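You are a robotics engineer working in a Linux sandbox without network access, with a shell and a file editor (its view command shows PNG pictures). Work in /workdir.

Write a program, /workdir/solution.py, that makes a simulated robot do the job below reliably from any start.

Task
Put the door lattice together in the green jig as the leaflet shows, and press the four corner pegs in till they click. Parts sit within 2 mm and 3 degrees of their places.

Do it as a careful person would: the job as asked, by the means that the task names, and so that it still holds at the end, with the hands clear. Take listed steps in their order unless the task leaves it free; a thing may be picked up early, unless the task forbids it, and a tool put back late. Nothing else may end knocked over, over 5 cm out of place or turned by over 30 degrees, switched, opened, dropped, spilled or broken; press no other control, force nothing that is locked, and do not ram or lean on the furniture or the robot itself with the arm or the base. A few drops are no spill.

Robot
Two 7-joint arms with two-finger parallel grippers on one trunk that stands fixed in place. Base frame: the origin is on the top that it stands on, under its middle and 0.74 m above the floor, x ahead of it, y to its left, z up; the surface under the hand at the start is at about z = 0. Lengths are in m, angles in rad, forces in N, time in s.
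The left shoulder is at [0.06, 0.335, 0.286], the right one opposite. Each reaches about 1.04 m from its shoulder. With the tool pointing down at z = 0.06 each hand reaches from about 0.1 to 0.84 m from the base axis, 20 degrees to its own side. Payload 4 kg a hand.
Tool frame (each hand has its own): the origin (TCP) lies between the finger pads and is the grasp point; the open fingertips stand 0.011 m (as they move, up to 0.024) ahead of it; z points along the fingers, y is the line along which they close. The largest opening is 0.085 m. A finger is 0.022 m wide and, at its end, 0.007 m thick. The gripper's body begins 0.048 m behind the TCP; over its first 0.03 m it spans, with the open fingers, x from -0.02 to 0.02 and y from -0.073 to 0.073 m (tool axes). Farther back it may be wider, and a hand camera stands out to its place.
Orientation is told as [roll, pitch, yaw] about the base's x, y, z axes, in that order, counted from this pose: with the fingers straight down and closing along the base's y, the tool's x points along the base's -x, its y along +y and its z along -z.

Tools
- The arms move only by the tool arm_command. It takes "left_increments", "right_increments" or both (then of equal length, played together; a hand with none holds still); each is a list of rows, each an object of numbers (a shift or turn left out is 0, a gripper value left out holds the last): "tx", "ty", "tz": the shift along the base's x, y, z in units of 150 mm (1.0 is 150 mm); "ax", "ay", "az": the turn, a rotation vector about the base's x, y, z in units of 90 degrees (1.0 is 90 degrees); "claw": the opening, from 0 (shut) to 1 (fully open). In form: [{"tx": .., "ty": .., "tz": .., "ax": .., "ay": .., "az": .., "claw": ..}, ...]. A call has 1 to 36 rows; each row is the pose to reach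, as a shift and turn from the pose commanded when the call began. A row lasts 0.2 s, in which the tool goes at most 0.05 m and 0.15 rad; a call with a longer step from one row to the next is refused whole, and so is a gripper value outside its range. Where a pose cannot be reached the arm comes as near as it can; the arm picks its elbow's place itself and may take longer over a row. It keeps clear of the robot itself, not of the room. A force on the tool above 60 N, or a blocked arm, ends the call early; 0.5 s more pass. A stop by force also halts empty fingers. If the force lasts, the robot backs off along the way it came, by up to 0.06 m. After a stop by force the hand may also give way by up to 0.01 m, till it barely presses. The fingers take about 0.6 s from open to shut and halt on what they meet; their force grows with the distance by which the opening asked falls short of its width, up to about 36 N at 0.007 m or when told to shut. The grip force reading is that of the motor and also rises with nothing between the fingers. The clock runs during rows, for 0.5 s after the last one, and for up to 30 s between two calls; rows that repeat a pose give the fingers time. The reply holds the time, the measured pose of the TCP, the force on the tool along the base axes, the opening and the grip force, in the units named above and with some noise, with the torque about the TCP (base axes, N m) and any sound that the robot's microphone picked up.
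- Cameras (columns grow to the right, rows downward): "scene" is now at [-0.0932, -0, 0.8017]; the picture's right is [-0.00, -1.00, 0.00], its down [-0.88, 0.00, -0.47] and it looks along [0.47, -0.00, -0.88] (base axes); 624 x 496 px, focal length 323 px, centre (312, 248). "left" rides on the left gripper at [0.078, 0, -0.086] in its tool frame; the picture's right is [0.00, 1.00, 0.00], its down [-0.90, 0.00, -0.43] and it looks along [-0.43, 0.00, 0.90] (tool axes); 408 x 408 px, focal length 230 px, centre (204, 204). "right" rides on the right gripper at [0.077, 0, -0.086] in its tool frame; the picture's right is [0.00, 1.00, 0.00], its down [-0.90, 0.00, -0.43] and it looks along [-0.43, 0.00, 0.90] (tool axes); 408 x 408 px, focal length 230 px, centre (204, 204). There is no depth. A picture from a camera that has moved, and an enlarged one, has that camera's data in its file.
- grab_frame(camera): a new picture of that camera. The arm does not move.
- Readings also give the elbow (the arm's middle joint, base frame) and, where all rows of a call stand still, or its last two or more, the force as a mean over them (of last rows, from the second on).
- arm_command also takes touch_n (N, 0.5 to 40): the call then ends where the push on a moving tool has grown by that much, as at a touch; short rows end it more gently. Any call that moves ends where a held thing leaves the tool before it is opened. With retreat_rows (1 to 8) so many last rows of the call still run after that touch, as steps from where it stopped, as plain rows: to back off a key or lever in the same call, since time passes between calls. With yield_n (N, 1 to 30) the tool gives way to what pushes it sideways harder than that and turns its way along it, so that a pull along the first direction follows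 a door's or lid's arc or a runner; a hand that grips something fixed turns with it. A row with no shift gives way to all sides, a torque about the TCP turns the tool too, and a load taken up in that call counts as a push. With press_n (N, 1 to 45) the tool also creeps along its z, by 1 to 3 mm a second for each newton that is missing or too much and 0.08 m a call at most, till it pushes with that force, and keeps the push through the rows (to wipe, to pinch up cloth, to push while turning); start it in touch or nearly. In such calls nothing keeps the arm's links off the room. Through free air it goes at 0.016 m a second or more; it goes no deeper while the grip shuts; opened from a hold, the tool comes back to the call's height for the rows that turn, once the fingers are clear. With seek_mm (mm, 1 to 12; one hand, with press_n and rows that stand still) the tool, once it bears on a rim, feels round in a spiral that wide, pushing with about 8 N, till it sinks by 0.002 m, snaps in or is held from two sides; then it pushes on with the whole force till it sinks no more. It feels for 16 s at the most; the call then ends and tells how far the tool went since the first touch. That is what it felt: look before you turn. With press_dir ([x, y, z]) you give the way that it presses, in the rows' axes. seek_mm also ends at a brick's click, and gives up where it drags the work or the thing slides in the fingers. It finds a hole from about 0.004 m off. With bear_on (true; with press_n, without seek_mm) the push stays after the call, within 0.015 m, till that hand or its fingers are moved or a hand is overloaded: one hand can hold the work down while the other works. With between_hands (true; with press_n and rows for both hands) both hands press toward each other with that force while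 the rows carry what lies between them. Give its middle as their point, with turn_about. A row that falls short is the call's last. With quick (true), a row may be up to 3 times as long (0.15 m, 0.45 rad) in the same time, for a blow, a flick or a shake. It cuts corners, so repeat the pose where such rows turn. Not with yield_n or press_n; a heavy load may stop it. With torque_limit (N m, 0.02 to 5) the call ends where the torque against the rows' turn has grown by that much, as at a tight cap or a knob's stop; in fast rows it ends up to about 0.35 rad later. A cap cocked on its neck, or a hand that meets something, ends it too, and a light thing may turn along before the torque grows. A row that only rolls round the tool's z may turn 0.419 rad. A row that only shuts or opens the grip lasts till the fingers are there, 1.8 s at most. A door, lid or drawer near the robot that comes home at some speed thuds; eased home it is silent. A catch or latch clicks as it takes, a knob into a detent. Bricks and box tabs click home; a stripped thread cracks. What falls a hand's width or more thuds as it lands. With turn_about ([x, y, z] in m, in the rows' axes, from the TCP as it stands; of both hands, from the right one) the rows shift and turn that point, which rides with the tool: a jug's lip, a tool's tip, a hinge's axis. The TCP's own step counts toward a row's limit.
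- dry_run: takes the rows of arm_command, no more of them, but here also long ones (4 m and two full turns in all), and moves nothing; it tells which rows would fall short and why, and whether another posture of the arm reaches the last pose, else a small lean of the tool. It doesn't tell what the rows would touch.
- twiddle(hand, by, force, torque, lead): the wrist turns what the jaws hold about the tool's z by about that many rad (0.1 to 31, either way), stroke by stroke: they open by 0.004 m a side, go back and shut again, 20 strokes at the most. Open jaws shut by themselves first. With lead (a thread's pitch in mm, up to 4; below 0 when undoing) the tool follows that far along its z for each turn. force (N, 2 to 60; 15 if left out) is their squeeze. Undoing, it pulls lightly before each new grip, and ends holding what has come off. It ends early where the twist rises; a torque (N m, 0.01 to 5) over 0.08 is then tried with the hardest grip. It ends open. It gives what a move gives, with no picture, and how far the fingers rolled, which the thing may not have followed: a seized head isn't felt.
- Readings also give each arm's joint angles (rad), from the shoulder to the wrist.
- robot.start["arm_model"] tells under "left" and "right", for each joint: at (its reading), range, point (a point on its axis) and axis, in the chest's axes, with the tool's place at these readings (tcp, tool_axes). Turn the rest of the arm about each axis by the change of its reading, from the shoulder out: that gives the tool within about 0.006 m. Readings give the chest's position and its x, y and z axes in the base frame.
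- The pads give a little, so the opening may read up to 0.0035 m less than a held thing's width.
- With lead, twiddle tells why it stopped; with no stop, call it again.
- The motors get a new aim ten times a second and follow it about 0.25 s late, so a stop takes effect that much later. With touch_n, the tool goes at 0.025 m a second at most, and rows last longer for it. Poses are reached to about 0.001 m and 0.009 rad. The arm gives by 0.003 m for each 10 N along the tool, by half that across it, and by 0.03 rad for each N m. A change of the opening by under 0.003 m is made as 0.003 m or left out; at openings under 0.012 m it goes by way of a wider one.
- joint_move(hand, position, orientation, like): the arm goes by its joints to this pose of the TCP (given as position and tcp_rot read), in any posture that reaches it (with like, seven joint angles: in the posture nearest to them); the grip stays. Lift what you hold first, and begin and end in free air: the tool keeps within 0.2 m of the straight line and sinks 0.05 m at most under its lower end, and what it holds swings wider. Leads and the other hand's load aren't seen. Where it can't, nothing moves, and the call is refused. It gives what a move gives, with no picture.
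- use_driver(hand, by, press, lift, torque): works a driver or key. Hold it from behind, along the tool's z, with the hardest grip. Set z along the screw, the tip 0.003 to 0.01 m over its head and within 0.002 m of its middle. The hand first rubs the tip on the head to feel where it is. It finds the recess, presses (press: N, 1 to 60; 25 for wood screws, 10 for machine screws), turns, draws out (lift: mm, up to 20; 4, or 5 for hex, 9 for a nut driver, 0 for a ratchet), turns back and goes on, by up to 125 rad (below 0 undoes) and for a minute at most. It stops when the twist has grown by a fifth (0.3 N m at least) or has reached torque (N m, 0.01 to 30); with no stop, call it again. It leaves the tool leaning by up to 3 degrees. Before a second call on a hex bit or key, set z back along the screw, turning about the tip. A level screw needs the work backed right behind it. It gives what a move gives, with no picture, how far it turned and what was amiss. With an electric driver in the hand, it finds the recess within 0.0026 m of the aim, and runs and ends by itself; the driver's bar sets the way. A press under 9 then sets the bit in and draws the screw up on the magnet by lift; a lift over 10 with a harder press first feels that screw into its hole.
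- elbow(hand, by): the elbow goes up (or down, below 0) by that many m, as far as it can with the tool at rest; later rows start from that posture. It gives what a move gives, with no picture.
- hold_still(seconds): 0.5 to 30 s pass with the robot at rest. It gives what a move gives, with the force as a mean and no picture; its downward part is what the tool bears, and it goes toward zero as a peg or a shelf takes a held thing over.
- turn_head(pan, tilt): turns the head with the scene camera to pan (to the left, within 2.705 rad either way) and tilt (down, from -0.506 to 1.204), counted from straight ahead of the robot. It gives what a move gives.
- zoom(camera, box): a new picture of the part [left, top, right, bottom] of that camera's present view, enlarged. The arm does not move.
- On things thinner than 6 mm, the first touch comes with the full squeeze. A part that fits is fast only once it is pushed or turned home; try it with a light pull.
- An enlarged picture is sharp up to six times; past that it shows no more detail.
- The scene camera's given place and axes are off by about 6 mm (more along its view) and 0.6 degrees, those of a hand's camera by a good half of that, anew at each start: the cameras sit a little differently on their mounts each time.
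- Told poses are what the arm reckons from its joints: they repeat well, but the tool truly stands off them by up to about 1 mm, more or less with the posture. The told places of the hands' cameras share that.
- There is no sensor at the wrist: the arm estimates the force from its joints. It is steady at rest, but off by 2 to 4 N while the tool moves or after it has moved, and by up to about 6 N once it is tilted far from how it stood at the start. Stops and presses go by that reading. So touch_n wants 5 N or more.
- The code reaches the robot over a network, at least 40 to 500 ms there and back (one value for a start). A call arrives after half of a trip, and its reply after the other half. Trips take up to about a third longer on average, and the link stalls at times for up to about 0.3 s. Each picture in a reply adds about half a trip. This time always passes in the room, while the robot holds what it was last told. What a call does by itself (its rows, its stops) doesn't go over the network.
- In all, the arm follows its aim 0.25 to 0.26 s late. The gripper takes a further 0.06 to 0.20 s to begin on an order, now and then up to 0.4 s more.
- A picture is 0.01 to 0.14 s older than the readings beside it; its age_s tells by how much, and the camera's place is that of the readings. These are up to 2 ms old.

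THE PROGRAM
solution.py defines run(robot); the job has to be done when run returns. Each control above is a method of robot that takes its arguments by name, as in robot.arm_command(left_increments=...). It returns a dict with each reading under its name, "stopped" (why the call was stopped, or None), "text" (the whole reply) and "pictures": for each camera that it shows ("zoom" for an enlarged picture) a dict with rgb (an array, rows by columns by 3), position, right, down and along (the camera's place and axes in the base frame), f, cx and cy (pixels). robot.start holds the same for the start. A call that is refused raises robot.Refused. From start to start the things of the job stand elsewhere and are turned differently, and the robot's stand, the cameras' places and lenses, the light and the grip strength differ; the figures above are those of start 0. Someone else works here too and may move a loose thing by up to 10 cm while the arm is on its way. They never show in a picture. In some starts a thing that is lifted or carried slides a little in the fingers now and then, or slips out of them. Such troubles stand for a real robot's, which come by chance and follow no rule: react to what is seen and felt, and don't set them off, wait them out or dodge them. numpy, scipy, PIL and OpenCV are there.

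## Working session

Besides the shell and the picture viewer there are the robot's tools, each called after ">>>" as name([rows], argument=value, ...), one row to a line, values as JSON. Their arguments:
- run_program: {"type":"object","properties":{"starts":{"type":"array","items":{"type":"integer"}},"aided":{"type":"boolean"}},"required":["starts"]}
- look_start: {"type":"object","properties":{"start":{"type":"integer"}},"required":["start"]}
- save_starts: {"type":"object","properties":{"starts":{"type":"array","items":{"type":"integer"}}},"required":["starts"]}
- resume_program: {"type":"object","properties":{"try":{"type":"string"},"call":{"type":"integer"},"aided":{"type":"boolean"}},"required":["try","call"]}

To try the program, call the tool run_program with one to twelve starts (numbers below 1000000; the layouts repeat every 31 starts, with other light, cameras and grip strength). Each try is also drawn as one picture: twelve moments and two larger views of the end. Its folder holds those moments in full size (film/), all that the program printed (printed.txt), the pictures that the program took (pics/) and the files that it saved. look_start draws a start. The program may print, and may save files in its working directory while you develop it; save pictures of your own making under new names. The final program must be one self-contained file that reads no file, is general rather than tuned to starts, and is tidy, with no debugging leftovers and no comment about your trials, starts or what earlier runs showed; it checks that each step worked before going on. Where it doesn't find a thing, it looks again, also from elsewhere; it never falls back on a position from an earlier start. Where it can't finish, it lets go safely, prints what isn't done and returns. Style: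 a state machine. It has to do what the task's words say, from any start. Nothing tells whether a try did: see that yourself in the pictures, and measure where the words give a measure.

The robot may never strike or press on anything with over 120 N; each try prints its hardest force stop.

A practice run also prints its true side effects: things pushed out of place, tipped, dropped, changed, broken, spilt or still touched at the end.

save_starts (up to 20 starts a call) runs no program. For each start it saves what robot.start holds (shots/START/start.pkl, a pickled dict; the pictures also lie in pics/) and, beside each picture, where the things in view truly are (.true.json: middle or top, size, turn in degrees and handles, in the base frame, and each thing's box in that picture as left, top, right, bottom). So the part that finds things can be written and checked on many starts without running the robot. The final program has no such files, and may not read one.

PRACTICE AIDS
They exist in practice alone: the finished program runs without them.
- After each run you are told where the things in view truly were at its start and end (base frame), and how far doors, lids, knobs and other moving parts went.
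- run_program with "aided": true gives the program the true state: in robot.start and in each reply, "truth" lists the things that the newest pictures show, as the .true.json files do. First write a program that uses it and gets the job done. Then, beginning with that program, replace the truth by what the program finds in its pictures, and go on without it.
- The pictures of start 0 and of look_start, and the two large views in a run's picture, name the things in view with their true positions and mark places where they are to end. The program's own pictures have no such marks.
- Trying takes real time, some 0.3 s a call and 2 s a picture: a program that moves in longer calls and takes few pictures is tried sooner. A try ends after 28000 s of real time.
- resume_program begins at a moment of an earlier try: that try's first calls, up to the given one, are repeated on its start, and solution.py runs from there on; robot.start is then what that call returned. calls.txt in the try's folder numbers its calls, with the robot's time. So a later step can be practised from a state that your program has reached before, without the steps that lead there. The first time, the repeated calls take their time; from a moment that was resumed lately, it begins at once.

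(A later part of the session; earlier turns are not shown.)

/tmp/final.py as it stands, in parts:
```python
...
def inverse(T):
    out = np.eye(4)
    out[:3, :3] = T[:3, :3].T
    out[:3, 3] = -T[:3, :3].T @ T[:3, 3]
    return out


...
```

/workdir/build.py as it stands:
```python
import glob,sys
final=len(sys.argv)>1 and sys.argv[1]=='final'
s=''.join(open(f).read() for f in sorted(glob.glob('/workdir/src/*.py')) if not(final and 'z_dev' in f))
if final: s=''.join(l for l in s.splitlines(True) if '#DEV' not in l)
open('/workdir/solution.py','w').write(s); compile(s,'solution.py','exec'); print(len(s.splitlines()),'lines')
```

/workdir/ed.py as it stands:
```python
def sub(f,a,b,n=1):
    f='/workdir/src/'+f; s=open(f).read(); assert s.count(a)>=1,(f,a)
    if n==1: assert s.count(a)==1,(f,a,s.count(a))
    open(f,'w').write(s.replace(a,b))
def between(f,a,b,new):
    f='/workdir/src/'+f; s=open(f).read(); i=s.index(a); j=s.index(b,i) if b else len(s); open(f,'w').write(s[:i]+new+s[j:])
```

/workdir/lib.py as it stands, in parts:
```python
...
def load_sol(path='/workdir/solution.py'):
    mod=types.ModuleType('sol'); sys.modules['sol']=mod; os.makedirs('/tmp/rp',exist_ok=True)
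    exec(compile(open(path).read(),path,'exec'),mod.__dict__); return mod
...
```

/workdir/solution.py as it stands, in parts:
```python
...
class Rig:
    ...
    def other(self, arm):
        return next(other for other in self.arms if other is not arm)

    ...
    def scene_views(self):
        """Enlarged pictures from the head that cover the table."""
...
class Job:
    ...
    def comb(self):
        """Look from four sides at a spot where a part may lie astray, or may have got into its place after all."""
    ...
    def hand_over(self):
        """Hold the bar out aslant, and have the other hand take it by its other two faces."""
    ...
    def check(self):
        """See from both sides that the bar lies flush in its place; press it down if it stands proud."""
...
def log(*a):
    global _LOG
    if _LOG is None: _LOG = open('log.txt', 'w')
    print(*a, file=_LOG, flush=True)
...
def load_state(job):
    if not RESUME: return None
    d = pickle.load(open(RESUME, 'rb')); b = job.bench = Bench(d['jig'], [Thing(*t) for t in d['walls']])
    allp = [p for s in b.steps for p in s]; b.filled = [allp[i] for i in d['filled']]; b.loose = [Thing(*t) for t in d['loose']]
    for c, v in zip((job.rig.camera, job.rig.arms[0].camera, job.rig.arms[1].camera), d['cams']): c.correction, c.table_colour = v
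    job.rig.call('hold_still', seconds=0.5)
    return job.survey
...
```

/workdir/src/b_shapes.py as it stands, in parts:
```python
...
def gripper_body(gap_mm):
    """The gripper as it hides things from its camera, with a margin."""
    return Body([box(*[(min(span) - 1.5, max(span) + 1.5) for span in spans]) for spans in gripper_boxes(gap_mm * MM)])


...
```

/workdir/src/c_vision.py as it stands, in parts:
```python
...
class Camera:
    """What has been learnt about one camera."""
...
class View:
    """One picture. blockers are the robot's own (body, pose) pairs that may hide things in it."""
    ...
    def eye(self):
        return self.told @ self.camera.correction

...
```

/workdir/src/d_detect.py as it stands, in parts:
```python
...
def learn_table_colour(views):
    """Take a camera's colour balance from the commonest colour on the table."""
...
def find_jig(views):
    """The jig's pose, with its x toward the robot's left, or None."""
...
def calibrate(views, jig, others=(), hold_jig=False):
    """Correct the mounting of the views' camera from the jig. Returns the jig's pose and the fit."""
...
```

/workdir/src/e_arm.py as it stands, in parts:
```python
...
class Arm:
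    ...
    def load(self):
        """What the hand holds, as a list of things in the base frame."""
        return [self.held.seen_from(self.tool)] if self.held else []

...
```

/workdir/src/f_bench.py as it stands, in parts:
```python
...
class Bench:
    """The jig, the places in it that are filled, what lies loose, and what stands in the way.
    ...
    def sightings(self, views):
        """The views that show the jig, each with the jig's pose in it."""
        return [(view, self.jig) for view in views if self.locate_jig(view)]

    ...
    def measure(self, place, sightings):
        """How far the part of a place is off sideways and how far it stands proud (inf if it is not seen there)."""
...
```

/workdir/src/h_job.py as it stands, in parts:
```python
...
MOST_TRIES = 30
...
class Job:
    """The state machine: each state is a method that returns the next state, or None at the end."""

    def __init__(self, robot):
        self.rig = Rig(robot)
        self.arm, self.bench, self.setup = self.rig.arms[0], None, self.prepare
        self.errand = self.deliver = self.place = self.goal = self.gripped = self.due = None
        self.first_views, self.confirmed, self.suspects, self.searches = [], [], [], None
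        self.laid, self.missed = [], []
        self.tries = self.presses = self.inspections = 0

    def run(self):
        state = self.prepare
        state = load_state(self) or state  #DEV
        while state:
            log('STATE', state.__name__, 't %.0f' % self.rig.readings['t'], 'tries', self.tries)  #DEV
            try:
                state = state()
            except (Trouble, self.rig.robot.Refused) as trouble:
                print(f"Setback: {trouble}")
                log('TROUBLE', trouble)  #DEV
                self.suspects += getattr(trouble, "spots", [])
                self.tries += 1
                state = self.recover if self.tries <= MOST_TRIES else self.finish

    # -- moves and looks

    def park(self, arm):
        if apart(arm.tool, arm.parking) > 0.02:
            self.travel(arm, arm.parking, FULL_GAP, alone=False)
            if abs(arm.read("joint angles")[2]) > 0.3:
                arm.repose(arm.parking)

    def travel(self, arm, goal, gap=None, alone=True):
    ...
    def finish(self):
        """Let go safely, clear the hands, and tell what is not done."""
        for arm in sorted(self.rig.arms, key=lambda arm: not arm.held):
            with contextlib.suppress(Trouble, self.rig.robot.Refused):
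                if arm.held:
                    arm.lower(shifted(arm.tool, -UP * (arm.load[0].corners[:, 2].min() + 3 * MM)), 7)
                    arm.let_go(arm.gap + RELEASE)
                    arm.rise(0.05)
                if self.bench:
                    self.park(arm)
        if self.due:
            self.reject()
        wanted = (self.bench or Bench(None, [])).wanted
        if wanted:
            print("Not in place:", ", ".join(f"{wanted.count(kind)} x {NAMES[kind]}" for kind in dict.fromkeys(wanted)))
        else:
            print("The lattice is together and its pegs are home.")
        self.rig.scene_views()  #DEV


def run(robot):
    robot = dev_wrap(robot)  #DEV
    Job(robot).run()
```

```bash
cd /workdir && cat > e1.py <<'E'
from ed import sub, between
H='h_job.py'
between(H,'    def run(self):','    # -- moves and looks','''    def run(self):
        # A picture or a plan that cannot be worked out is a setback like any other.
        setbacks = (Trouble, self.rig.robot.Refused, ValueError, IndexError, cv2.error)
        state = self.prepare
        state = load_state(self) or state  #DEV
        while state != self.finish:
            log('STATE', state.__name__, 't %.0f' % self.rig.readings['t'], 'tries', self.tries)  #DEV
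            try:
                state = state()
            except setbacks as trouble:
                print(f"Setback: {trouble}")
                log('TROUBLE', trouble, '' if isinstance(trouble, Trouble) else __import__('traceback').format_exc())  #DEV
                self.suspects += getattr(trouble, "spots", [])
                self.tries += 1
                state = self.recover if self.tries <= MOST_TRIES else self.finish
        self.finish()

''')
sub(H,'''"""The state machine: each state is a method that returns the next state, or None at the end."""''','''"""The state machine: each state is a method that returns the next one. It begins at prepare and ends at finish."""''')
sub(H,'''        self.rig.scene_views()  #DEV
''','')
E
python3 e1.py && python3 build.py && grep -n '.\{121,\}' src/[a-h]*.py | grep -v '#DEV'; head -c 0 solution.py; cat runs/017_start68/printed.txt
```

```text
2314 lines
Setback: a long frame rail slipped out of the fingers
Setback: a long frame rail slipped out of the fingers
Setback: the left hand did not get to its pose (out of reach)
Setback: a short frame stile slipped out of the fingers
Setback: a short lattice bar slipped out of the fingers
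Setback: a corner peg slipped out of the fingers
Setback: a corner peg slipped out of the fingers
Setback: a corner peg slipped out of the fingers
The lattice is together and its pegs are home.
```

>>> run_program(starts=[93,96,97,100,103,105,107,108], aided=true)

```text
start 93: the program ran to its end; ended at 1077 s after 458 calls; force stops 0; side effects: none; picture: runs/019_start93/film.png
truly, at the start (base frame, m): 
truly, at the end (base frame, m): long frame rail middle [0.262, 0.05, 0.021], turned -90.0 degrees; long frame rail middle [0.438, 0.05, 0.021], turned -90.0 degrees; long lattice bar middle [0.35, 0.05, 0.021], turned -90.0 degrees; long lattice bar middle [0.394, 0.05, 0.021], turned -90.0 degrees; long lattice bar middle [0.306, 0.05, 0.021], turned -90.0 degrees; short frame stile middle [0.35, 0.169, 0.021], turned 0.0 degrees; short frame stile middle [0.35, -0.068, 0.021], turned 0.0 degrees; short lattice bar middle [0.35, -0.022, 0.021], turned 0.0 degrees; short lattice bar middle [0.35, 0.122, 0.021], turned 180.0 degrees; short lattice bar middle [0.35, 0.074, 0.021], turned 0.0 degrees; short lattice bar middle [0.35, 0.026, 0.021], turned 0.0 degrees; corner peg middle [0.438, 0.169, 0.027], turned 84.0 degrees; corner peg middle [0.262, 0.168, 0.028], turned -19.0 degrees; corner peg middle [0.438, -0.068, 0.028], turned 98.0 degrees; corner peg middle [0.262, -0.068, 0.028], turned 170.0 degrees
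Setback: a corner peg slipped out of the fingers
Setback: a corner peg slipped out of the fingers
The lattice is together and its pegs are home.

start 96: the program ran to its end; ended at 740 s after 421 calls; force stops 0; side effects: none; picture: runs/019_start96/film.png
truly, at the start (base frame, m): 
truly, at the end (base frame, m): long frame rail middle [0.438, 0.05, 0.021], turned 90.0 degrees; long frame rail middle [0.262, 0.05, 0.021], turned -90.0 degrees; long lattice bar middle [0.35, 0.05, 0.021], turned -90.0 degrees; long lattice bar middle [0.394, 0.05, 0.021], turned -90.0 degrees; long lattice bar middle [0.306, 0.051, 0.021], turned -90.0 degrees; short frame stile middle [0.35, 0.169, 0.021], turned 0.0 degrees; short frame stile middle [0.35, -0.068, 0.021], turned 0.0 degrees; short lattice bar middle [0.35, -0.021, 0.021], turned 0.0 degrees; short lattice bar middle [0.35, 0.027, 0.021], turned 0.0 degrees; short lattice bar middle [0.35, 0.075, 0.021], turned 180.0 degrees; short lattice bar middle [0.35, 0.123, 0.021], turned 0.0 degrees; corner peg middle [0.262, -0.067, 0.028], turned -27.0 degrees
The lattice is together and its pegs are home.

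start 97: the program ran to its end; ended at 883 s after 465 calls; force stops 0; side effects: none; picture: runs/019_start97/film.png
truly, at the start (base frame, m): 
truly, at the end (base frame, m): 
Setback: a short lattice bar slipped out of the fingers
The lattice is together and its pegs are home.

start 100: the program ran to its end; ended at 721 s after 426 calls; force stops 0; side effects: none; picture: runs/019_start100/film.png
truly, at the start (base frame, m): 
truly, at the end (base frame, m): long frame rail middle [0.262, 0.05, 0.021], turned -90.0 degrees; long frame rail middle [0.438, 0.05, 0.021], turned -90.0 degrees; long lattice bar middle [0.35, 0.05, 0.021], turned -90.0 degrees; long lattice bar middle [0.306, 0.05, 0.021], turned -90.0 degrees; long lattice bar middle [0.394, 0.051, 0.021], turned -90.0 degrees; short frame stile middle [0.351, 0.168, 0.021], turned 0.0 degrees; short frame stile middle [0.35, -0.068, 0.021], turned 0.0 degrees; short lattice bar middle [0.35, 0.122, 0.021], turned 0.0 degrees; short lattice bar middle [0.35, 0.074, 0.021], turned 0.0 degrees; short lattice bar middle [0.35, 0.026, 0.021], turned -180.0 degrees; short lattice bar middle [0.35, -0.022, 0.021], turned -180.0 degrees; corner peg middle [0.262, -0.068, 0.028], turned 8.0 degrees; corner peg middle [0.439, 0.169, 0.028], turned -71.0 degrees; corner peg middle [0.438, -0.068, 0.028], turned 112.0 degrees; corner peg middle [0.263, 0.168, 0.028], turned -18.0 degrees
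Setback: a long lattice bar slipped out of the fingers
The lattice is together and its pegs are home.

start 103: the program ran to its end; ended at 858 s after 435 calls; force stops 0; side effects: none; picture: runs/019_start103/film.png
truly, at the start (base frame, m): 
truly, at the end (base frame, m): long frame rail middle [0.438, 0.05, 0.021], turned 90.0 degrees; long frame rail middle [0.262, 0.05, 0.021], turned -90.0 degrees; long lattice bar middle [0.35, 0.05, 0.021], turned -90.0 degrees; long lattice bar middle [0.306, 0.05, 0.021], turned -90.0 degrees; long lattice bar middle [0.394, 0.05, 0.021], turned -90.0 degrees; short frame stile middle [0.35, 0.168, 0.021], turned 0.0 degrees; short frame stile middle [0.35, -0.068, 0.021], turned 0.0 degrees; short lattice bar middle [0.35, 0.074, 0.021], turned 0.0 degrees; short lattice bar middle [0.35, 0.026, 0.021], turned 0.0 degrees; short lattice bar middle [0.351, -0.022, 0.021], turned 0.0 degrees; short lattice bar middle [0.35, 0.122, 0.021], turned -180.0 degrees; corner peg middle [0.438, -0.068, 0.027], turned 111.0 degrees; corner peg middle [0.438, 0.168, 0.027], turned -59.0 degrees; corner peg middle [0.262, -0.068, 0.027], turned 10.0 degrees; corner peg middle [0.262, 0.168, 0.028], turned -20.0 degrees
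Setback: a long frame rail slipped out of the fingers
The lattice is together and its pegs are home.

start 105: the program ran to its end; ended at 1108 s after 489 calls; force stops 0; side effects: none; picture: runs/019_start105/film.png
truly, at the start (base frame, m): 
truly, at the end (base frame, m): long frame rail middle [0.262, 0.05, 0.021], turned 90.0 degrees; long frame rail middle [0.438, 0.05, 0.021], turned -90.0 degrees; long lattice bar middle [0.35, 0.05, 0.021], turned 90.0 degrees; long lattice bar middle [0.306, 0.05, 0.021], turned -90.0 degrees; long lattice bar middle [0.394, 0.05, 0.021], turned -90.0 degrees; short frame stile middle [0.35, 0.168, 0.021], turned 0.0 degrees; short frame stile middle [0.35, -0.068, 0.021], turned 0.0 degrees; short lattice bar middle [0.35, 0.026, 0.021], turned 0.0 degrees; short lattice bar middle [0.35, -0.022, 0.021], turned 0.0 degrees; short lattice bar middle [0.35, 0.122, 0.021], turned -180.0 degrees; short lattice bar middle [0.35, 0.074, 0.021], turned -180.0 degrees; corner peg middle [0.438, 0.169, 0.028], turned -54.0 degrees; corner peg middle [0.262, 0.168, 0.027], turned -11.0 degrees; corner peg middle [0.438, -0.068, 0.028], turned 60.0 degrees; corner peg middle [0.262, -0.068, 0.028], turned -12.0 degrees
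Setback: a peg does not go into its hole
The lattice is together and its pegs are home.

start 107: the program ran to its end; ended at 873 s after 444 calls; force stops 0; side effects: none; picture: runs/019_start107/film.png
truly, at the start (base frame, m): 
truly, at the end (base frame, m): long frame rail middle [0.438, 0.05, 0.021], turned 90.0 degrees; long frame rail middle [0.262, 0.05, 0.021], turned -90.0 degrees; long lattice bar middle [0.35, 0.05, 0.021], turned -90.0 degrees; long lattice bar middle [0.306, 0.05, 0.021], turned -90.0 degrees; long lattice bar middle [0.394, 0.05, 0.021], turned -90.0 degrees; short frame stile middle [0.351, -0.068, 0.021], turned 0.0 degrees; short frame stile middle [0.35, 0.168, 0.021], turned 0.0 degrees; short lattice bar middle [0.35, 0.074, 0.021], turned 0.0 degrees; short lattice bar middle [0.35, 0.122, 0.021], turned 0.0 degrees; short lattice bar middle [0.35, 0.026, 0.021], turned 0.0 degrees; short lattice bar middle [0.35, -0.022, 0.021], turned 0.0 degrees; corner peg middle [0.263, -0.068, 0.028], turned 21.0 degrees; corner peg middle [0.262, 0.168, 0.027], turned -19.0 degrees; corner peg middle [0.439, -0.068, 0.028], turned 60.0 degrees; corner peg middle [0.438, 0.168, 0.028], turned -60.0 degrees
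The lattice is together and its pegs are home.

start 108: the program ran to its end; ended at 1185 s after 535 calls; force stops 0; side effects: none; picture: runs/019_start108/film.png
truly, at the start (base frame, m): 
truly, at the end (base frame, m): long frame rail middle [0.438, 0.0, 0.021], turned 90.0 degrees; long frame rail middle [0.262, 0.0, 0.021], turned 90.0 degrees; long lattice bar middle [0.35, 0.0, 0.021], turned 90.0 degrees; long lattice bar middle [0.394, 0.0, 0.021], turned -90.0 degrees; long lattice bar middle [0.306, 0.0, 0.021], turned -90.0 degrees; short frame stile middle [0.35, -0.118, 0.021], turned 0.0 degrees; short frame stile middle [0.351, 0.118, 0.021], turned 0.0 degrees; short lattice bar middle [0.35, -0.024, 0.021], turned 0.0 degrees; short lattice bar middle [0.351, 0.072, 0.021], turned 0.0 degrees; short lattice bar middle [0.35, -0.072, 0.021], turned 180.0 degrees; short lattice bar middle [0.35, 0.024, 0.021], turned 0.0 degrees; corner peg middle [0.439, 0.118, 0.027], turned -44.0 degrees; corner peg middle [0.438, -0.118, 0.028], turned 43.0 degrees; corner peg middle [0.263, 0.118, 0.028], turned -10.0 degrees; corner peg middle [0.262, -0.118, 0.027], turned -165.0 degrees
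Setback: a short lattice bar slipped out of the fingers
Setback: a short lattice bar slipped out of the fingers
Setback: a corner peg slipped out of the fingers
The lattice is together and its pegs are home.
```

```bash
cd /workdir && ls runs | tail -9 && cat t33.py && grep -c . solution.py && grep -h "TROUBLE\|unwound" runs/019*/log.txt | cut -c1-200; for s in 96 97; do tail -22 runs/019_start$s/log.txt | grep "measure peg" | cut -c1-150; done; python3 t33.py runs/019_start96 runs/019_start97
```

```text
018_start63
019_start100
019_start103
019_start105
019_start107
019_start108
019_start93
019_start96
019_start97
# the last hand pictures of each run (the inspection), side by side
from lib import *
S=load_sol(); ims=[]
for d in sys.argv[1:]:
    fs=[f for f in sorted(glob.glob(d+'/pics/*.png')) if f.endswith(('left.png','right.png'))][-4:]
    for f in fs:
        im=np.array(Image.open(f).convert('RGB')).astype(float); im=(255*np.clip(im*1.5/255,0,1)**.85).astype(np.uint8); im=cv2.resize(im[:330],None,fx=1.1,fy=1.1,interpolation=cv2.INTER_CUBIC)
        cv2.putText(im,d[-11:],(5,15),0,0.5,(255,255,0)); ims.append(im)
tile(ims,4)
1935
TROUBLE a long lattice bar slipped out of the fingers 
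TROUBLE a long frame rail slipped out of the fingers 
TROUBLE a peg does not go into its hole 
TROUBLE a short lattice bar slipped out of the fingers 
TROUBLE a short lattice bar slipped out of the fingers 
TROUBLE a corner peg slipped out of the fingers 
   unwound right [-0.02  0.15 -0.03  2.33  0.28  0.58 -1.19]
TROUBLE a corner peg slipped out of the fingers 
TROUBLE a corner peg slipped out of the fingers 
TROUBLE a short lattice bar slipped out of the fingers 
   measure peg [118.  88.  30.] [0.12 0.15 0.01 0.34 0.26 0.01] [ 0.31  0.26  0.57 28.02 28.98  0.  ] 0.84 50
   measure peg [118. -88.  30.] [0.17 0.01 0.5  0.34 0.04 0.5 ] [ 0.29  0.28  0.45 28.69 28.73  0.  ] 0.96 53
   measure peg [-118.  -88.   30.] [-0.   -0.11  0.09  0.03 -0.13  0.09] [ 0.23  0.24  0.36 27.73 27.76  0.  ] 0.96 55
   measure peg [-118.   88.   30.] [ 0.03  0.08 -0.11  0.12  0.19 -0.11] [ 0.23  0.24  0.36 28.43 27.63  0.  ] 0.95 65
   measure peg [118.  88.  30.] [0.01 0.13 0.65 0.16 0.42 0.64] [ 0.3   0.25  0.8  27.55 28.41  0.  ] 0.94 34
   measure peg [-118.  -88.   30.] [-0.15 -0.03  0.06 -0.21  0.09  0.06] [ 0.27  0.24  0.59 27.64 28.05  0.  ] 0.84 51
   measure peg [-118.   88.   30.] [-0.04  0.11  0.49 -0.05  0.18  0.49] [ 0.3   0.3   0.56 28.91 28.74  0.  ] 1.00 36
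   measure peg [118. -88.  30.] [-0.13  0.09 -0.12 -0.25  0.17 -0.12] [ 0.27  0.26  0.44 28.53 28.28  0.  ] 0.96 49
```

View /workdir/runs/019_start97/film.png

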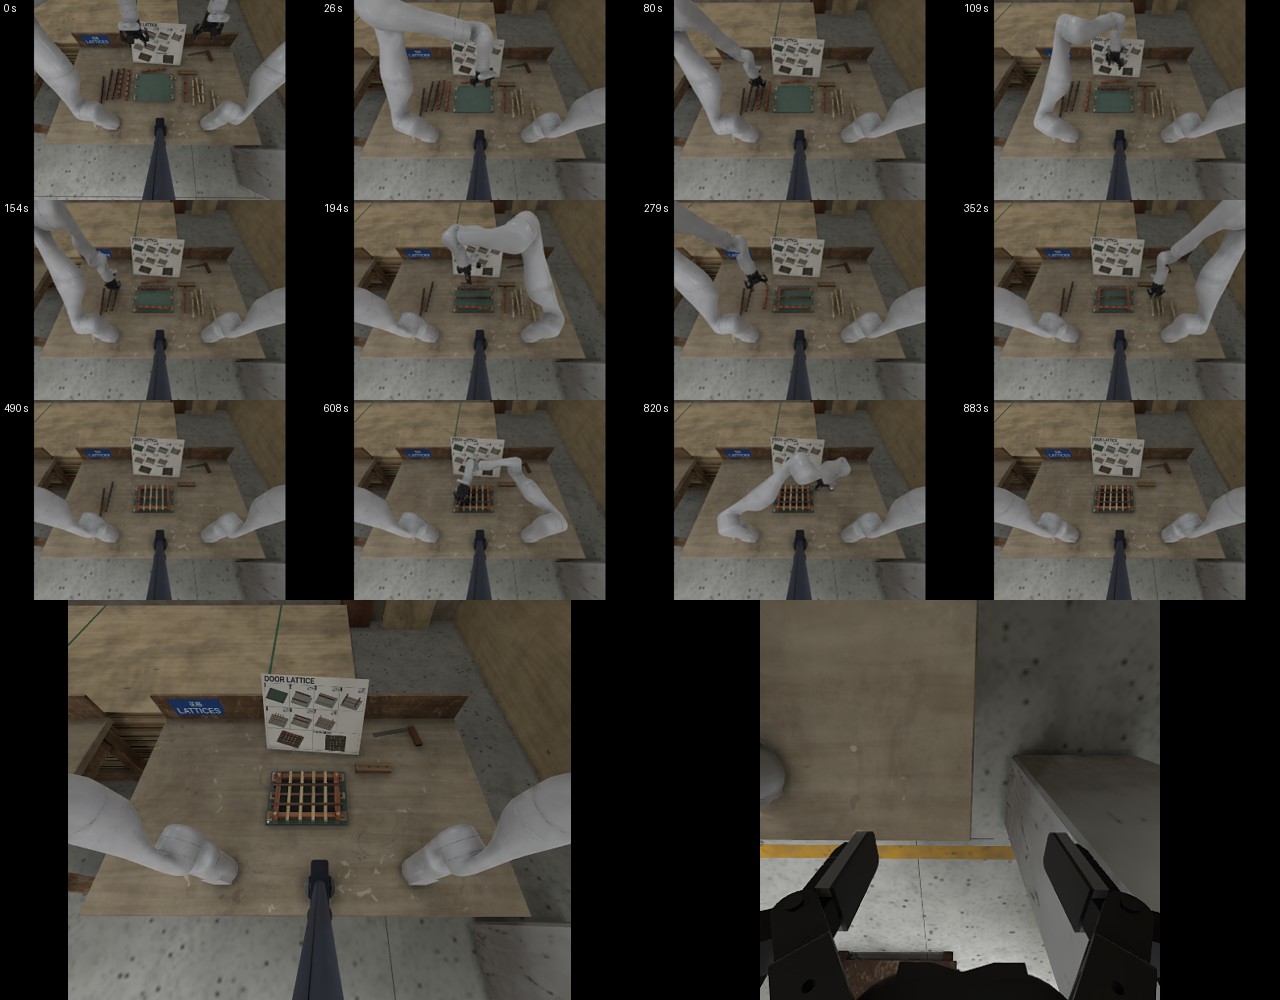

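View /workdir/pics/a.png

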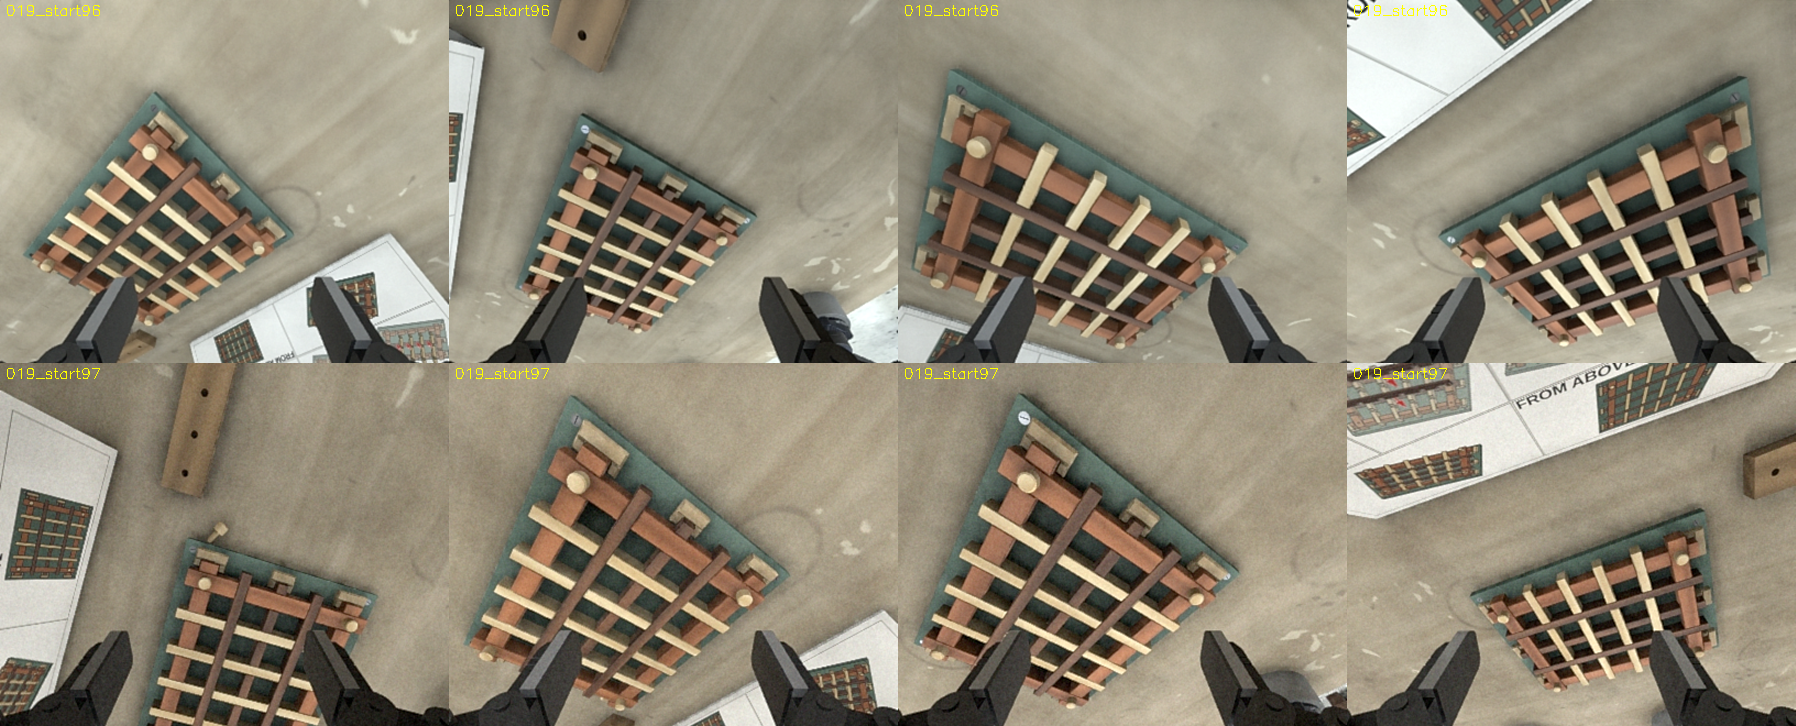

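```bash
cd /workdir && grep -n -B32 -A6 "does not go into its hole" runs/019_start105/log.txt | cut -c1-210; grep -h "STATE" runs/019_start105/log.txt | awk '{print $2}' | sort | uniq -c
```

```text
580-   pic 376 zoom
581-   jig [ 0.88 -0.03  0.04 -0.02  0.24 -3.31] [0.22 0.17 0.43 1.86 1.94 1.59] 0.99 137
582-   measure peg [-118.  -88.   30.] [-0.18  0.28  0.19 -0.04 -0.05  0.19] [ 0.29  0.16  0.68 17.88 24.81  0.  ] 0.98 60
583-STATE choose t 823 tries 0
584-   saved 376
585-   errand right pegS(495,89,7 q0.89) carry [118. -88.  30.] cost 1.81 open 20 [140.4 -19.    0. ] [-5.2   0.   23.53]
586-STATE approach t 823 tries 0
587-   travel left [ 99.9 655.  260.7] [180.   0.   0.] 38 miss 1.0 None
588-   travel right [460.05  91.06 178.9 ] [140.4  10.    0. ] 40 miss 1.0 None
589-   pic 381 grab_frame
590-   seen pegS(482,-5,7 q1.00) pegS(495,87,7 q0.93)
591-STATE choose t 846 tries 1
592-   saved 381
593-   errand right pegS(495,87,7 q0.93) carry [118. -88.  30.] cost 1.81 open 20 [139.77 -19.     0.  ] [-5.2   0.   23.53]
594-STATE take t 846 tries 1
595-   travel right [504.37  79.05  57.66] [139.77 -19.     0.  ] 7 miss 0.7 None
596-   pic 383 zoom
597-   pre [-1.49 -0.13  0.   -0.   -0.    0.68] [0.07 0.04 0.   0.   0.   4.47] 0.98 100
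598-   down -0.05518591850284249 0.731925296569333 [-2.1, 0.5, 0.9]
599-   grip 14.0 40.7 [-2.1, 0.4, 1.4]
600-STATE carry t 859 tries 1
601-   travel right [448.36 149.02  95.54] [-60.88  71.32  -0.5 ] 45 miss 0.9 None
602-   pic 389 zoom
603-   turned (array([0.01, 0.01, 0.  ]), np.float64(0.9516129032258065))
604-   free [ 0.04 -1.03 -1.14  1.48 -7.8   8.22] [0.4  0.06 0.58 9.69 8.76 6.36] 0.95 62
605-   held [ -0.15  -1.03  -0.83   2.28 -11.45   6.92] [0.33 0.06 0.49 9.56 8.2  5.81] 0.95 62
606-   jig [-0.12 -0.1   0.17  0.2  -0.1   0.5 ] [0.75 0.62 0.64 1.95 1.99 6.34] 1.00 47
607-STATE insert t 870 tries 1
608-   pic 392 zoom
609-   jig [ 0.    0.15  0.1   0.12 -0.05 -0.09] [0.22 0.22 0.31 0.99 0.99 1.52] 1.00 65
610-   call 397 arm_command | stopped in row 4 (right hand): the force on the tool changed by as much as was asked; the commanded pose now lies on the row's line, as far along as the tool got | ["right joints a
611-   insert -0.8302566393739025 [0.61 0.22 8.83] [3.2, 1.9, 1.6]
612:TROUBLE a peg does not go into its hole 
613-STATE recover t 883 tries 2
614-STATE lay_down t 884 tries 2
615-   travel right [ 371.15 -168.05   57.31] [-89.81 -18.02   0.23] 23 miss 0.5 None
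616-   call 401 arm_command | stopped in row 8 (right hand): the force on the tool changed by as much as was asked; the commanded pose now lies on the row's line, as far along as the tool got | ["right joints a
617-   laid 5.191104053330422 [-0.3, -0.5, 0.2]
618-STATE choose t 900 tries 2
     22 approach
      1 calibrate
     17 carry
     11 check
     41 choose
      5 insert
      1 inspect
      3 lay_down
      1 prepare
      4 press_peg
      1 recover
     11 seat
     19 take
```

```bash
cd /workdir && python3 build.py final && grep -n -i "dev\b\|log(\|show(\|pickle\|open(\|truth\|debug\|trial\|\bstart [0-9]\|runs/\|TODO\|import " solution.py; grep -n "#" solution.py | grep -v "^[0-9]*:# ---\|    # --"; awk 'length>120' solution.py | wc -l; head -20 solution.py; tail -8 solution.py
```

```text
2209 lines
1:import contextlib
2:import copy
3:import itertools
4:import math
5:from dataclasses import dataclass, field
6:from functools import cached_property, lru_cache
8:import cv2
9:import numpy as np
10:from scipy import ndimage
11:from scipy.spatial.transform import Rotation
328:    r, g, b = np.moveaxis(np.log(np.maximum(rgb, 0) + 4) - np.log(table_colour + 4), -1, 0)
517:            step, window = best_trial(outlines, slopes, np.array(search) / spread, reach / 6), reach / 6
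532:def best_trial(outlines, slopes, limits, blur):
535:    trials = (2 * ((np.arange(2500)[:, None] * roots + 0.5) % 1) - 1) * limits
542:        columns = np.clip(np.round(2 * (trials @ J[rows].T - outline.offsets[0])) + 1, 0, response.shape[1] - 1)
544:    return trials[np.argmax(score)]
80:        # An edge is its two ends and the normals of its two faces.
197:# A peg's origin is under its head, and its z runs from the tip to the head.
1071:        # With a tilted hand the elbow swings out: that needs more room, and takes over some of the last joint's turn.
1197:            # Rows count from the pose last commanded, so the part of it that was not followed is taken back.
1378:# Ways to open round a thing: the play beside it and the least room to other things, in mm, and what that costs.
1654:        # A picture or a plan that cannot be worked out is a setback like any other.
2079:            # The bar rides on a chamfer: circle with a light push till it slips in.
0
import contextlib
import copy
import itertools
import math
from dataclasses import dataclass, field
from functools import cached_property, lru_cache

import cv2
import numpy as np
from scipy import ndimage
from scipy.spatial.transform import Rotation

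MM = 0.001
DEG = math.pi / 180
UP = np.array([0.0, 0.0, 1.0])


# ---------------------------------------------------------------- poses

def pose(xyz=(0, 0, 0), turn=(0, 0, 0)):
        if wanted:
            print("Not in place:", ", ".join(f"{wanted.count(kind)} x {NAMES[kind]}" for kind in dict.fromkeys(wanted)))
        else:
            print("The lattice is together and its pegs are home.")


def run(robot):
    Job(robot).run()
```

```bash
cd /workdir && cat > e1.py <<'E'
from ed import sub
sub('a_geom.py','import contextlib\n','''"""Put the door lattice together in the green jig as the leaflet shows, and press its four corner pegs home.

Things are found by their colours and placed by fitting their shapes to the outlines in the pictures; the jig
also serves to calibrate the cameras. The job itself is the state machine Job, at the end of this file:

    prepare > calibrate > choose > approach > take > carry > seat > check > choose ... > inspect > finish

For a peg, insert and press_peg stand in for seat and check. A part that is badly held goes through lay_down,
one with the wrong side up through hand_over. A setback leads to recover, a missing part to search and comb.
"""

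import contextlib
''')
sub('c_vision.py','best_trial','best_sample',2)
sub('c_vision.py','trials','samples',3)
E
python3 e1.py && python3 build.py final && grep -n "sample" solution.py | head -20 && awk 'length>120' solution.py | wc -l && cp solution.py old/final_v1.py
```

```text
2220 lines
393:    def sample(self, image, uv):
469:        rgb = sum(self.view.sample(self.view.rgb, line + k * along[:, None]) for k in (-1.5, 0, 1.5)) / 3
528:            step, window = best_sample(outlines, slopes, np.array(search) / spread, reach / 6), reach / 6
543:def best_sample(outlines, slopes, limits, blur):
546:    samples = (2 * ((np.arange(2500)[:, None] * roots + 0.5) % 1) - 1) * limits
553:        columns = np.clip(np.round(2 * (samples @ J[rows].T - outline.offsets[0])) + 1, 0, response.shape[1] - 1)
555:    return samples[np.argmax(score)]
605:        colours.append(view.sample(cv2.blur(view.rgb, (3, 3)), uv).reshape(-1, 3)[keep])
639:            out[mine] = view.sample(image_of(view), view.project(self.points))[mine]
0
```

>>> run_program(starts=[94,104], aided=true)

```text
start 94: the program ran to its end; ended at 951 s after 484 calls; force stops 0; side effects: none; picture: runs/020_start94/film.png
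truly, at the start (base frame, m): 
truly, at the end (base frame, m): long frame rail middle [0.438, 0.0, 0.021], turned -90.0 degrees; long frame rail middle [0.262, 0.0, 0.021], turned -90.0 degrees; long lattice bar middle [0.35, 0.0, 0.021], turned -90.0 degrees; long lattice bar middle [0.394, 0.001, 0.021], turned -90.0 degrees; long lattice bar middle [0.306, 0.0, 0.021], turned -90.0 degrees; short frame stile middle [0.35, -0.118, 0.021], turned 180.0 degrees; short frame stile middle [0.35, 0.119, 0.021], turned 0.0 degrees; short lattice bar middle [0.35, -0.024, 0.021], turned 0.0 degrees; short lattice bar middle [0.35, -0.072, 0.021], turned 0.0 degrees; short lattice bar middle [0.35, 0.072, 0.021], turned 0.0 degrees; short lattice bar middle [0.35, 0.024, 0.021], turned 0.0 degrees; corner peg middle [0.438, 0.119, 0.028], turned -61.0 degrees; corner peg middle [0.438, -0.118, 0.028], turned 102.0 degrees; corner peg middle [0.262, 0.118, 0.028], turned -22.0 degrees; corner peg middle [0.262, -0.117, 0.028], turned 12.0 degrees
Setback: a short lattice bar slipped out of the fingers
Setback: a long lattice bar slipped out of the fingers
The lattice is together and its pegs are home.

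start 104: the program ran to its end; ended at 987 s after 536 calls; force stops 0; side effects: none; picture: runs/020_start104/film.png
truly, at the start (base frame, m): 
truly, at the end (base frame, m): 
Setback: a long frame rail slipped out of the fingers
Setback: a long lattice bar slipped out of the fingers
Setback: a long lattice bar does not go into its place
Setback: a corner peg slipped out of the fingers
The lattice is together and its pegs are home.
```

```bash
cd /workdir && cmp solution.py old/final_v1.py && echo same && ls runs/020_start104 && ls runs/020_start104/pics | tail -6 && sed -n 1,30p lib.py && python3 t33.py runs/020_start94 runs/020_start104
```

```text
same
calls.txt
film
film.png
pics
printed.txt
solution.py
578_left.json
578_left.png
581_left.json
581_left.png
584_left.json
584_left.png
import sys,os,types,glob,pickle,numpy as np
from PIL import Image
def load_sol(path='/workdir/solution.py'):
    mod=types.ModuleType('sol'); sys.modules['sol']=mod; os.makedirs('/tmp/rp',exist_ok=True)
    exec(compile(open(path).read(),path,'exec'),mod.__dict__); return mod
def fake_rig(S,d='/workdir/runs/010_start1'):
    from rp import replies
    st=replies(d)[0][2]
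    for p in st['pictures'].values(): p['rgb']=np.zeros((408,408,3),np.uint8)
    class R: start=st
    return S.Rig(R())
def state(S,f):
    d=pickle.load(open(f,'rb')); b=S.Bench(d['jig'],[S.Thing(*t) for t in d['walls']])
    allp=[p for s in b.steps for p in s]; b.filled=[allp[i] for i in d['filled']]; b.loose=[S.Thing(*t) for t in d['loose']]
    return b,d
import json,cv2
class Rec:
    """Recorded run: views by call number."""
    def __init__(s,S,d):
        from rp import replies
        s.S,s.d=S,d; s.R=R=replies(d); F=[f for f in sorted(glob.glob(d+'/pics/*.png')) if not os.path.basename(f).startswith('000_')]
        meta=[json.load(open(f[:-4]+'.json')) for f in F]; k=0
        for i,(n,kw,rep) in enumerate(R[1:],1):
            for cam,p in (rep.get('pictures') or {}).items():
                while k<len(F) and not(np.allclose(meta[k]['position'],p['position'],atol=1e-6) and abs(meta[k]['cx']-p['cx'])<1e-3 and abs(meta[k]['cy']-p['cy'])<1e-3): k+=1
                p['file']=F[k]; k+=1
        s.rig=fake_rig(S,d)
    def at(s,n):
        fs=sorted(glob.glob(s.d+'/state*.pkl'),key=lambda f:int(f.split('state')[-1][:-4]))
        f=[f for f in fs if int(f.split('state')[-1][:-4])<=n][-1]; b,d=state(s.S,f)
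```

View /workdir/runs/020_start104/film.png

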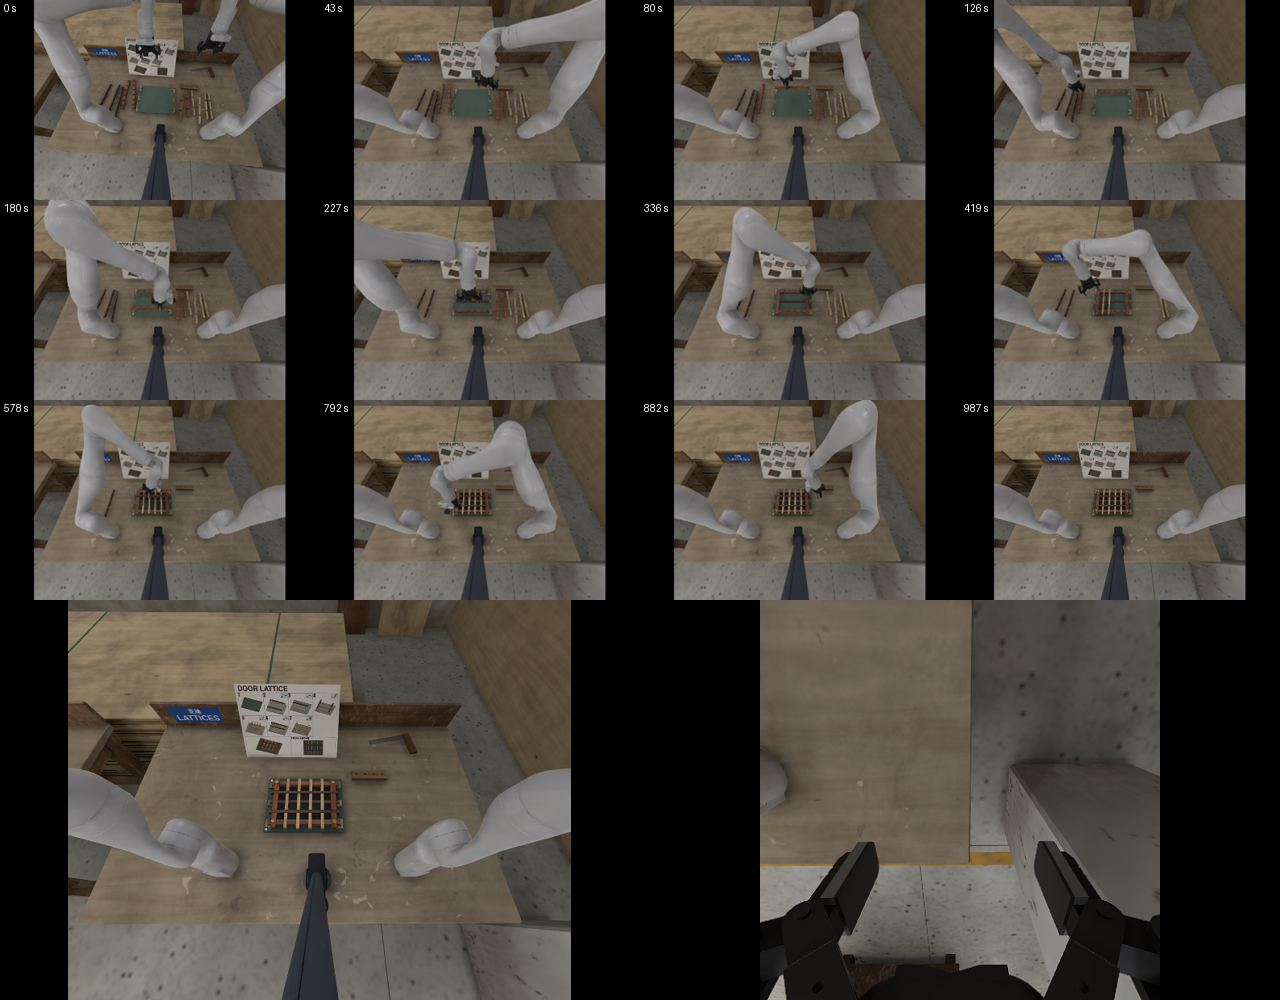

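```bash
cd /workdir && cat > t34.py <<'E'
# offline: measure every part in a run's last hand pictures (camera calibrated from the run's first hand pictures)
from lib import *
S=load_sol('/workdir/old/final_v1.py')
def pic(f):
    p=json.load(open(f[:-4]+'.json')); p['rgb']=np.array(Image.open(f).convert('RGB')); return p
for d in sys.argv[1:]:
    fs=sorted(f for f in glob.glob(d+'/pics/*.png') if not os.path.basename(f).startswith('000_'))
    cam=S.Camera(); first=[S.View(pic(f),cam) for f in fs[1:7]]; S.learn_table_colour(first); jig=S.find_jig(first)
    cams={}; grip=S.gripper_body(85)
    def view(f,side):
        v=S.View(pic(f),cams[side]); m=np.eye(4); m[:3,3]=(0.0775,0,-0.086); m[:3,:3]=np.array([[0,1,0],[-.902,0,-.432],[-.432,0,.902]]).T
        v.blockers=[(grip,v.told@S.inverse(m))]; return v
    for side in ('left','right'):
        cams[side]=S.Camera(); vs=[view(f,side) for f in [f for f in fs if f.endswith(side+'.png')][:4]]
        S.learn_table_colour(vs); jig,_=S.calibrate(vs,jig)
    b=S.Bench(jig,[]); b.filled=[p for s in b.steps for p in s]
    last=[]
    for f in fs[::-1]:
        if f.endswith('zoom.png') or len(last)==3: break
        last.append(view(f,f[:-4].split('_')[-1]))
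    sg=b.sightings(last); e=np.array([b.measure(p,sg) for p in b.filled])*1000
    print(d,len(sg),'views | bars: aside max %.1f, proud max %.1f | pegs aside'%(e[:11,0].max(),e[:11,1].max()),e[11:,0].round(1),'proud',e[11:,1].round(1))
E
python3 t34.py runs/020_start94 runs/020_start104 runs/019_start96 runs/019_start97 runs/017_start63
```

```text
runs/020_start94 3 views | bars: aside max 0.9, proud max 1.2 | pegs aside [0.5 0.1 0.1 0.2] proud [-0.1  0.9 -0.2  0.6]
runs/020_start104 3 views | bars: aside max 0.8, proud max 0.3 | pegs aside [0.2 0.4 0.1 0.1] proud [ 0.2  0.6  0.  -0.5]
runs/019_start96 3 views | bars: aside max 1.2, proud max 0.9 | pegs aside [0.2 0.1 0.1 0.2] proud [ 0.7  0.5  0.1 -0.1]
runs/019_start97 3 views | bars: aside max 0.8, proud max 1.0 | pegs aside [0.3 0.4 0.2 0.2] proud [-0.1  0.5  0.   0.4]
runs/017_start63 0 views | bars: aside max inf, proud max inf | pegs aside [inf inf inf inf] proud [inf inf inf inf]
```

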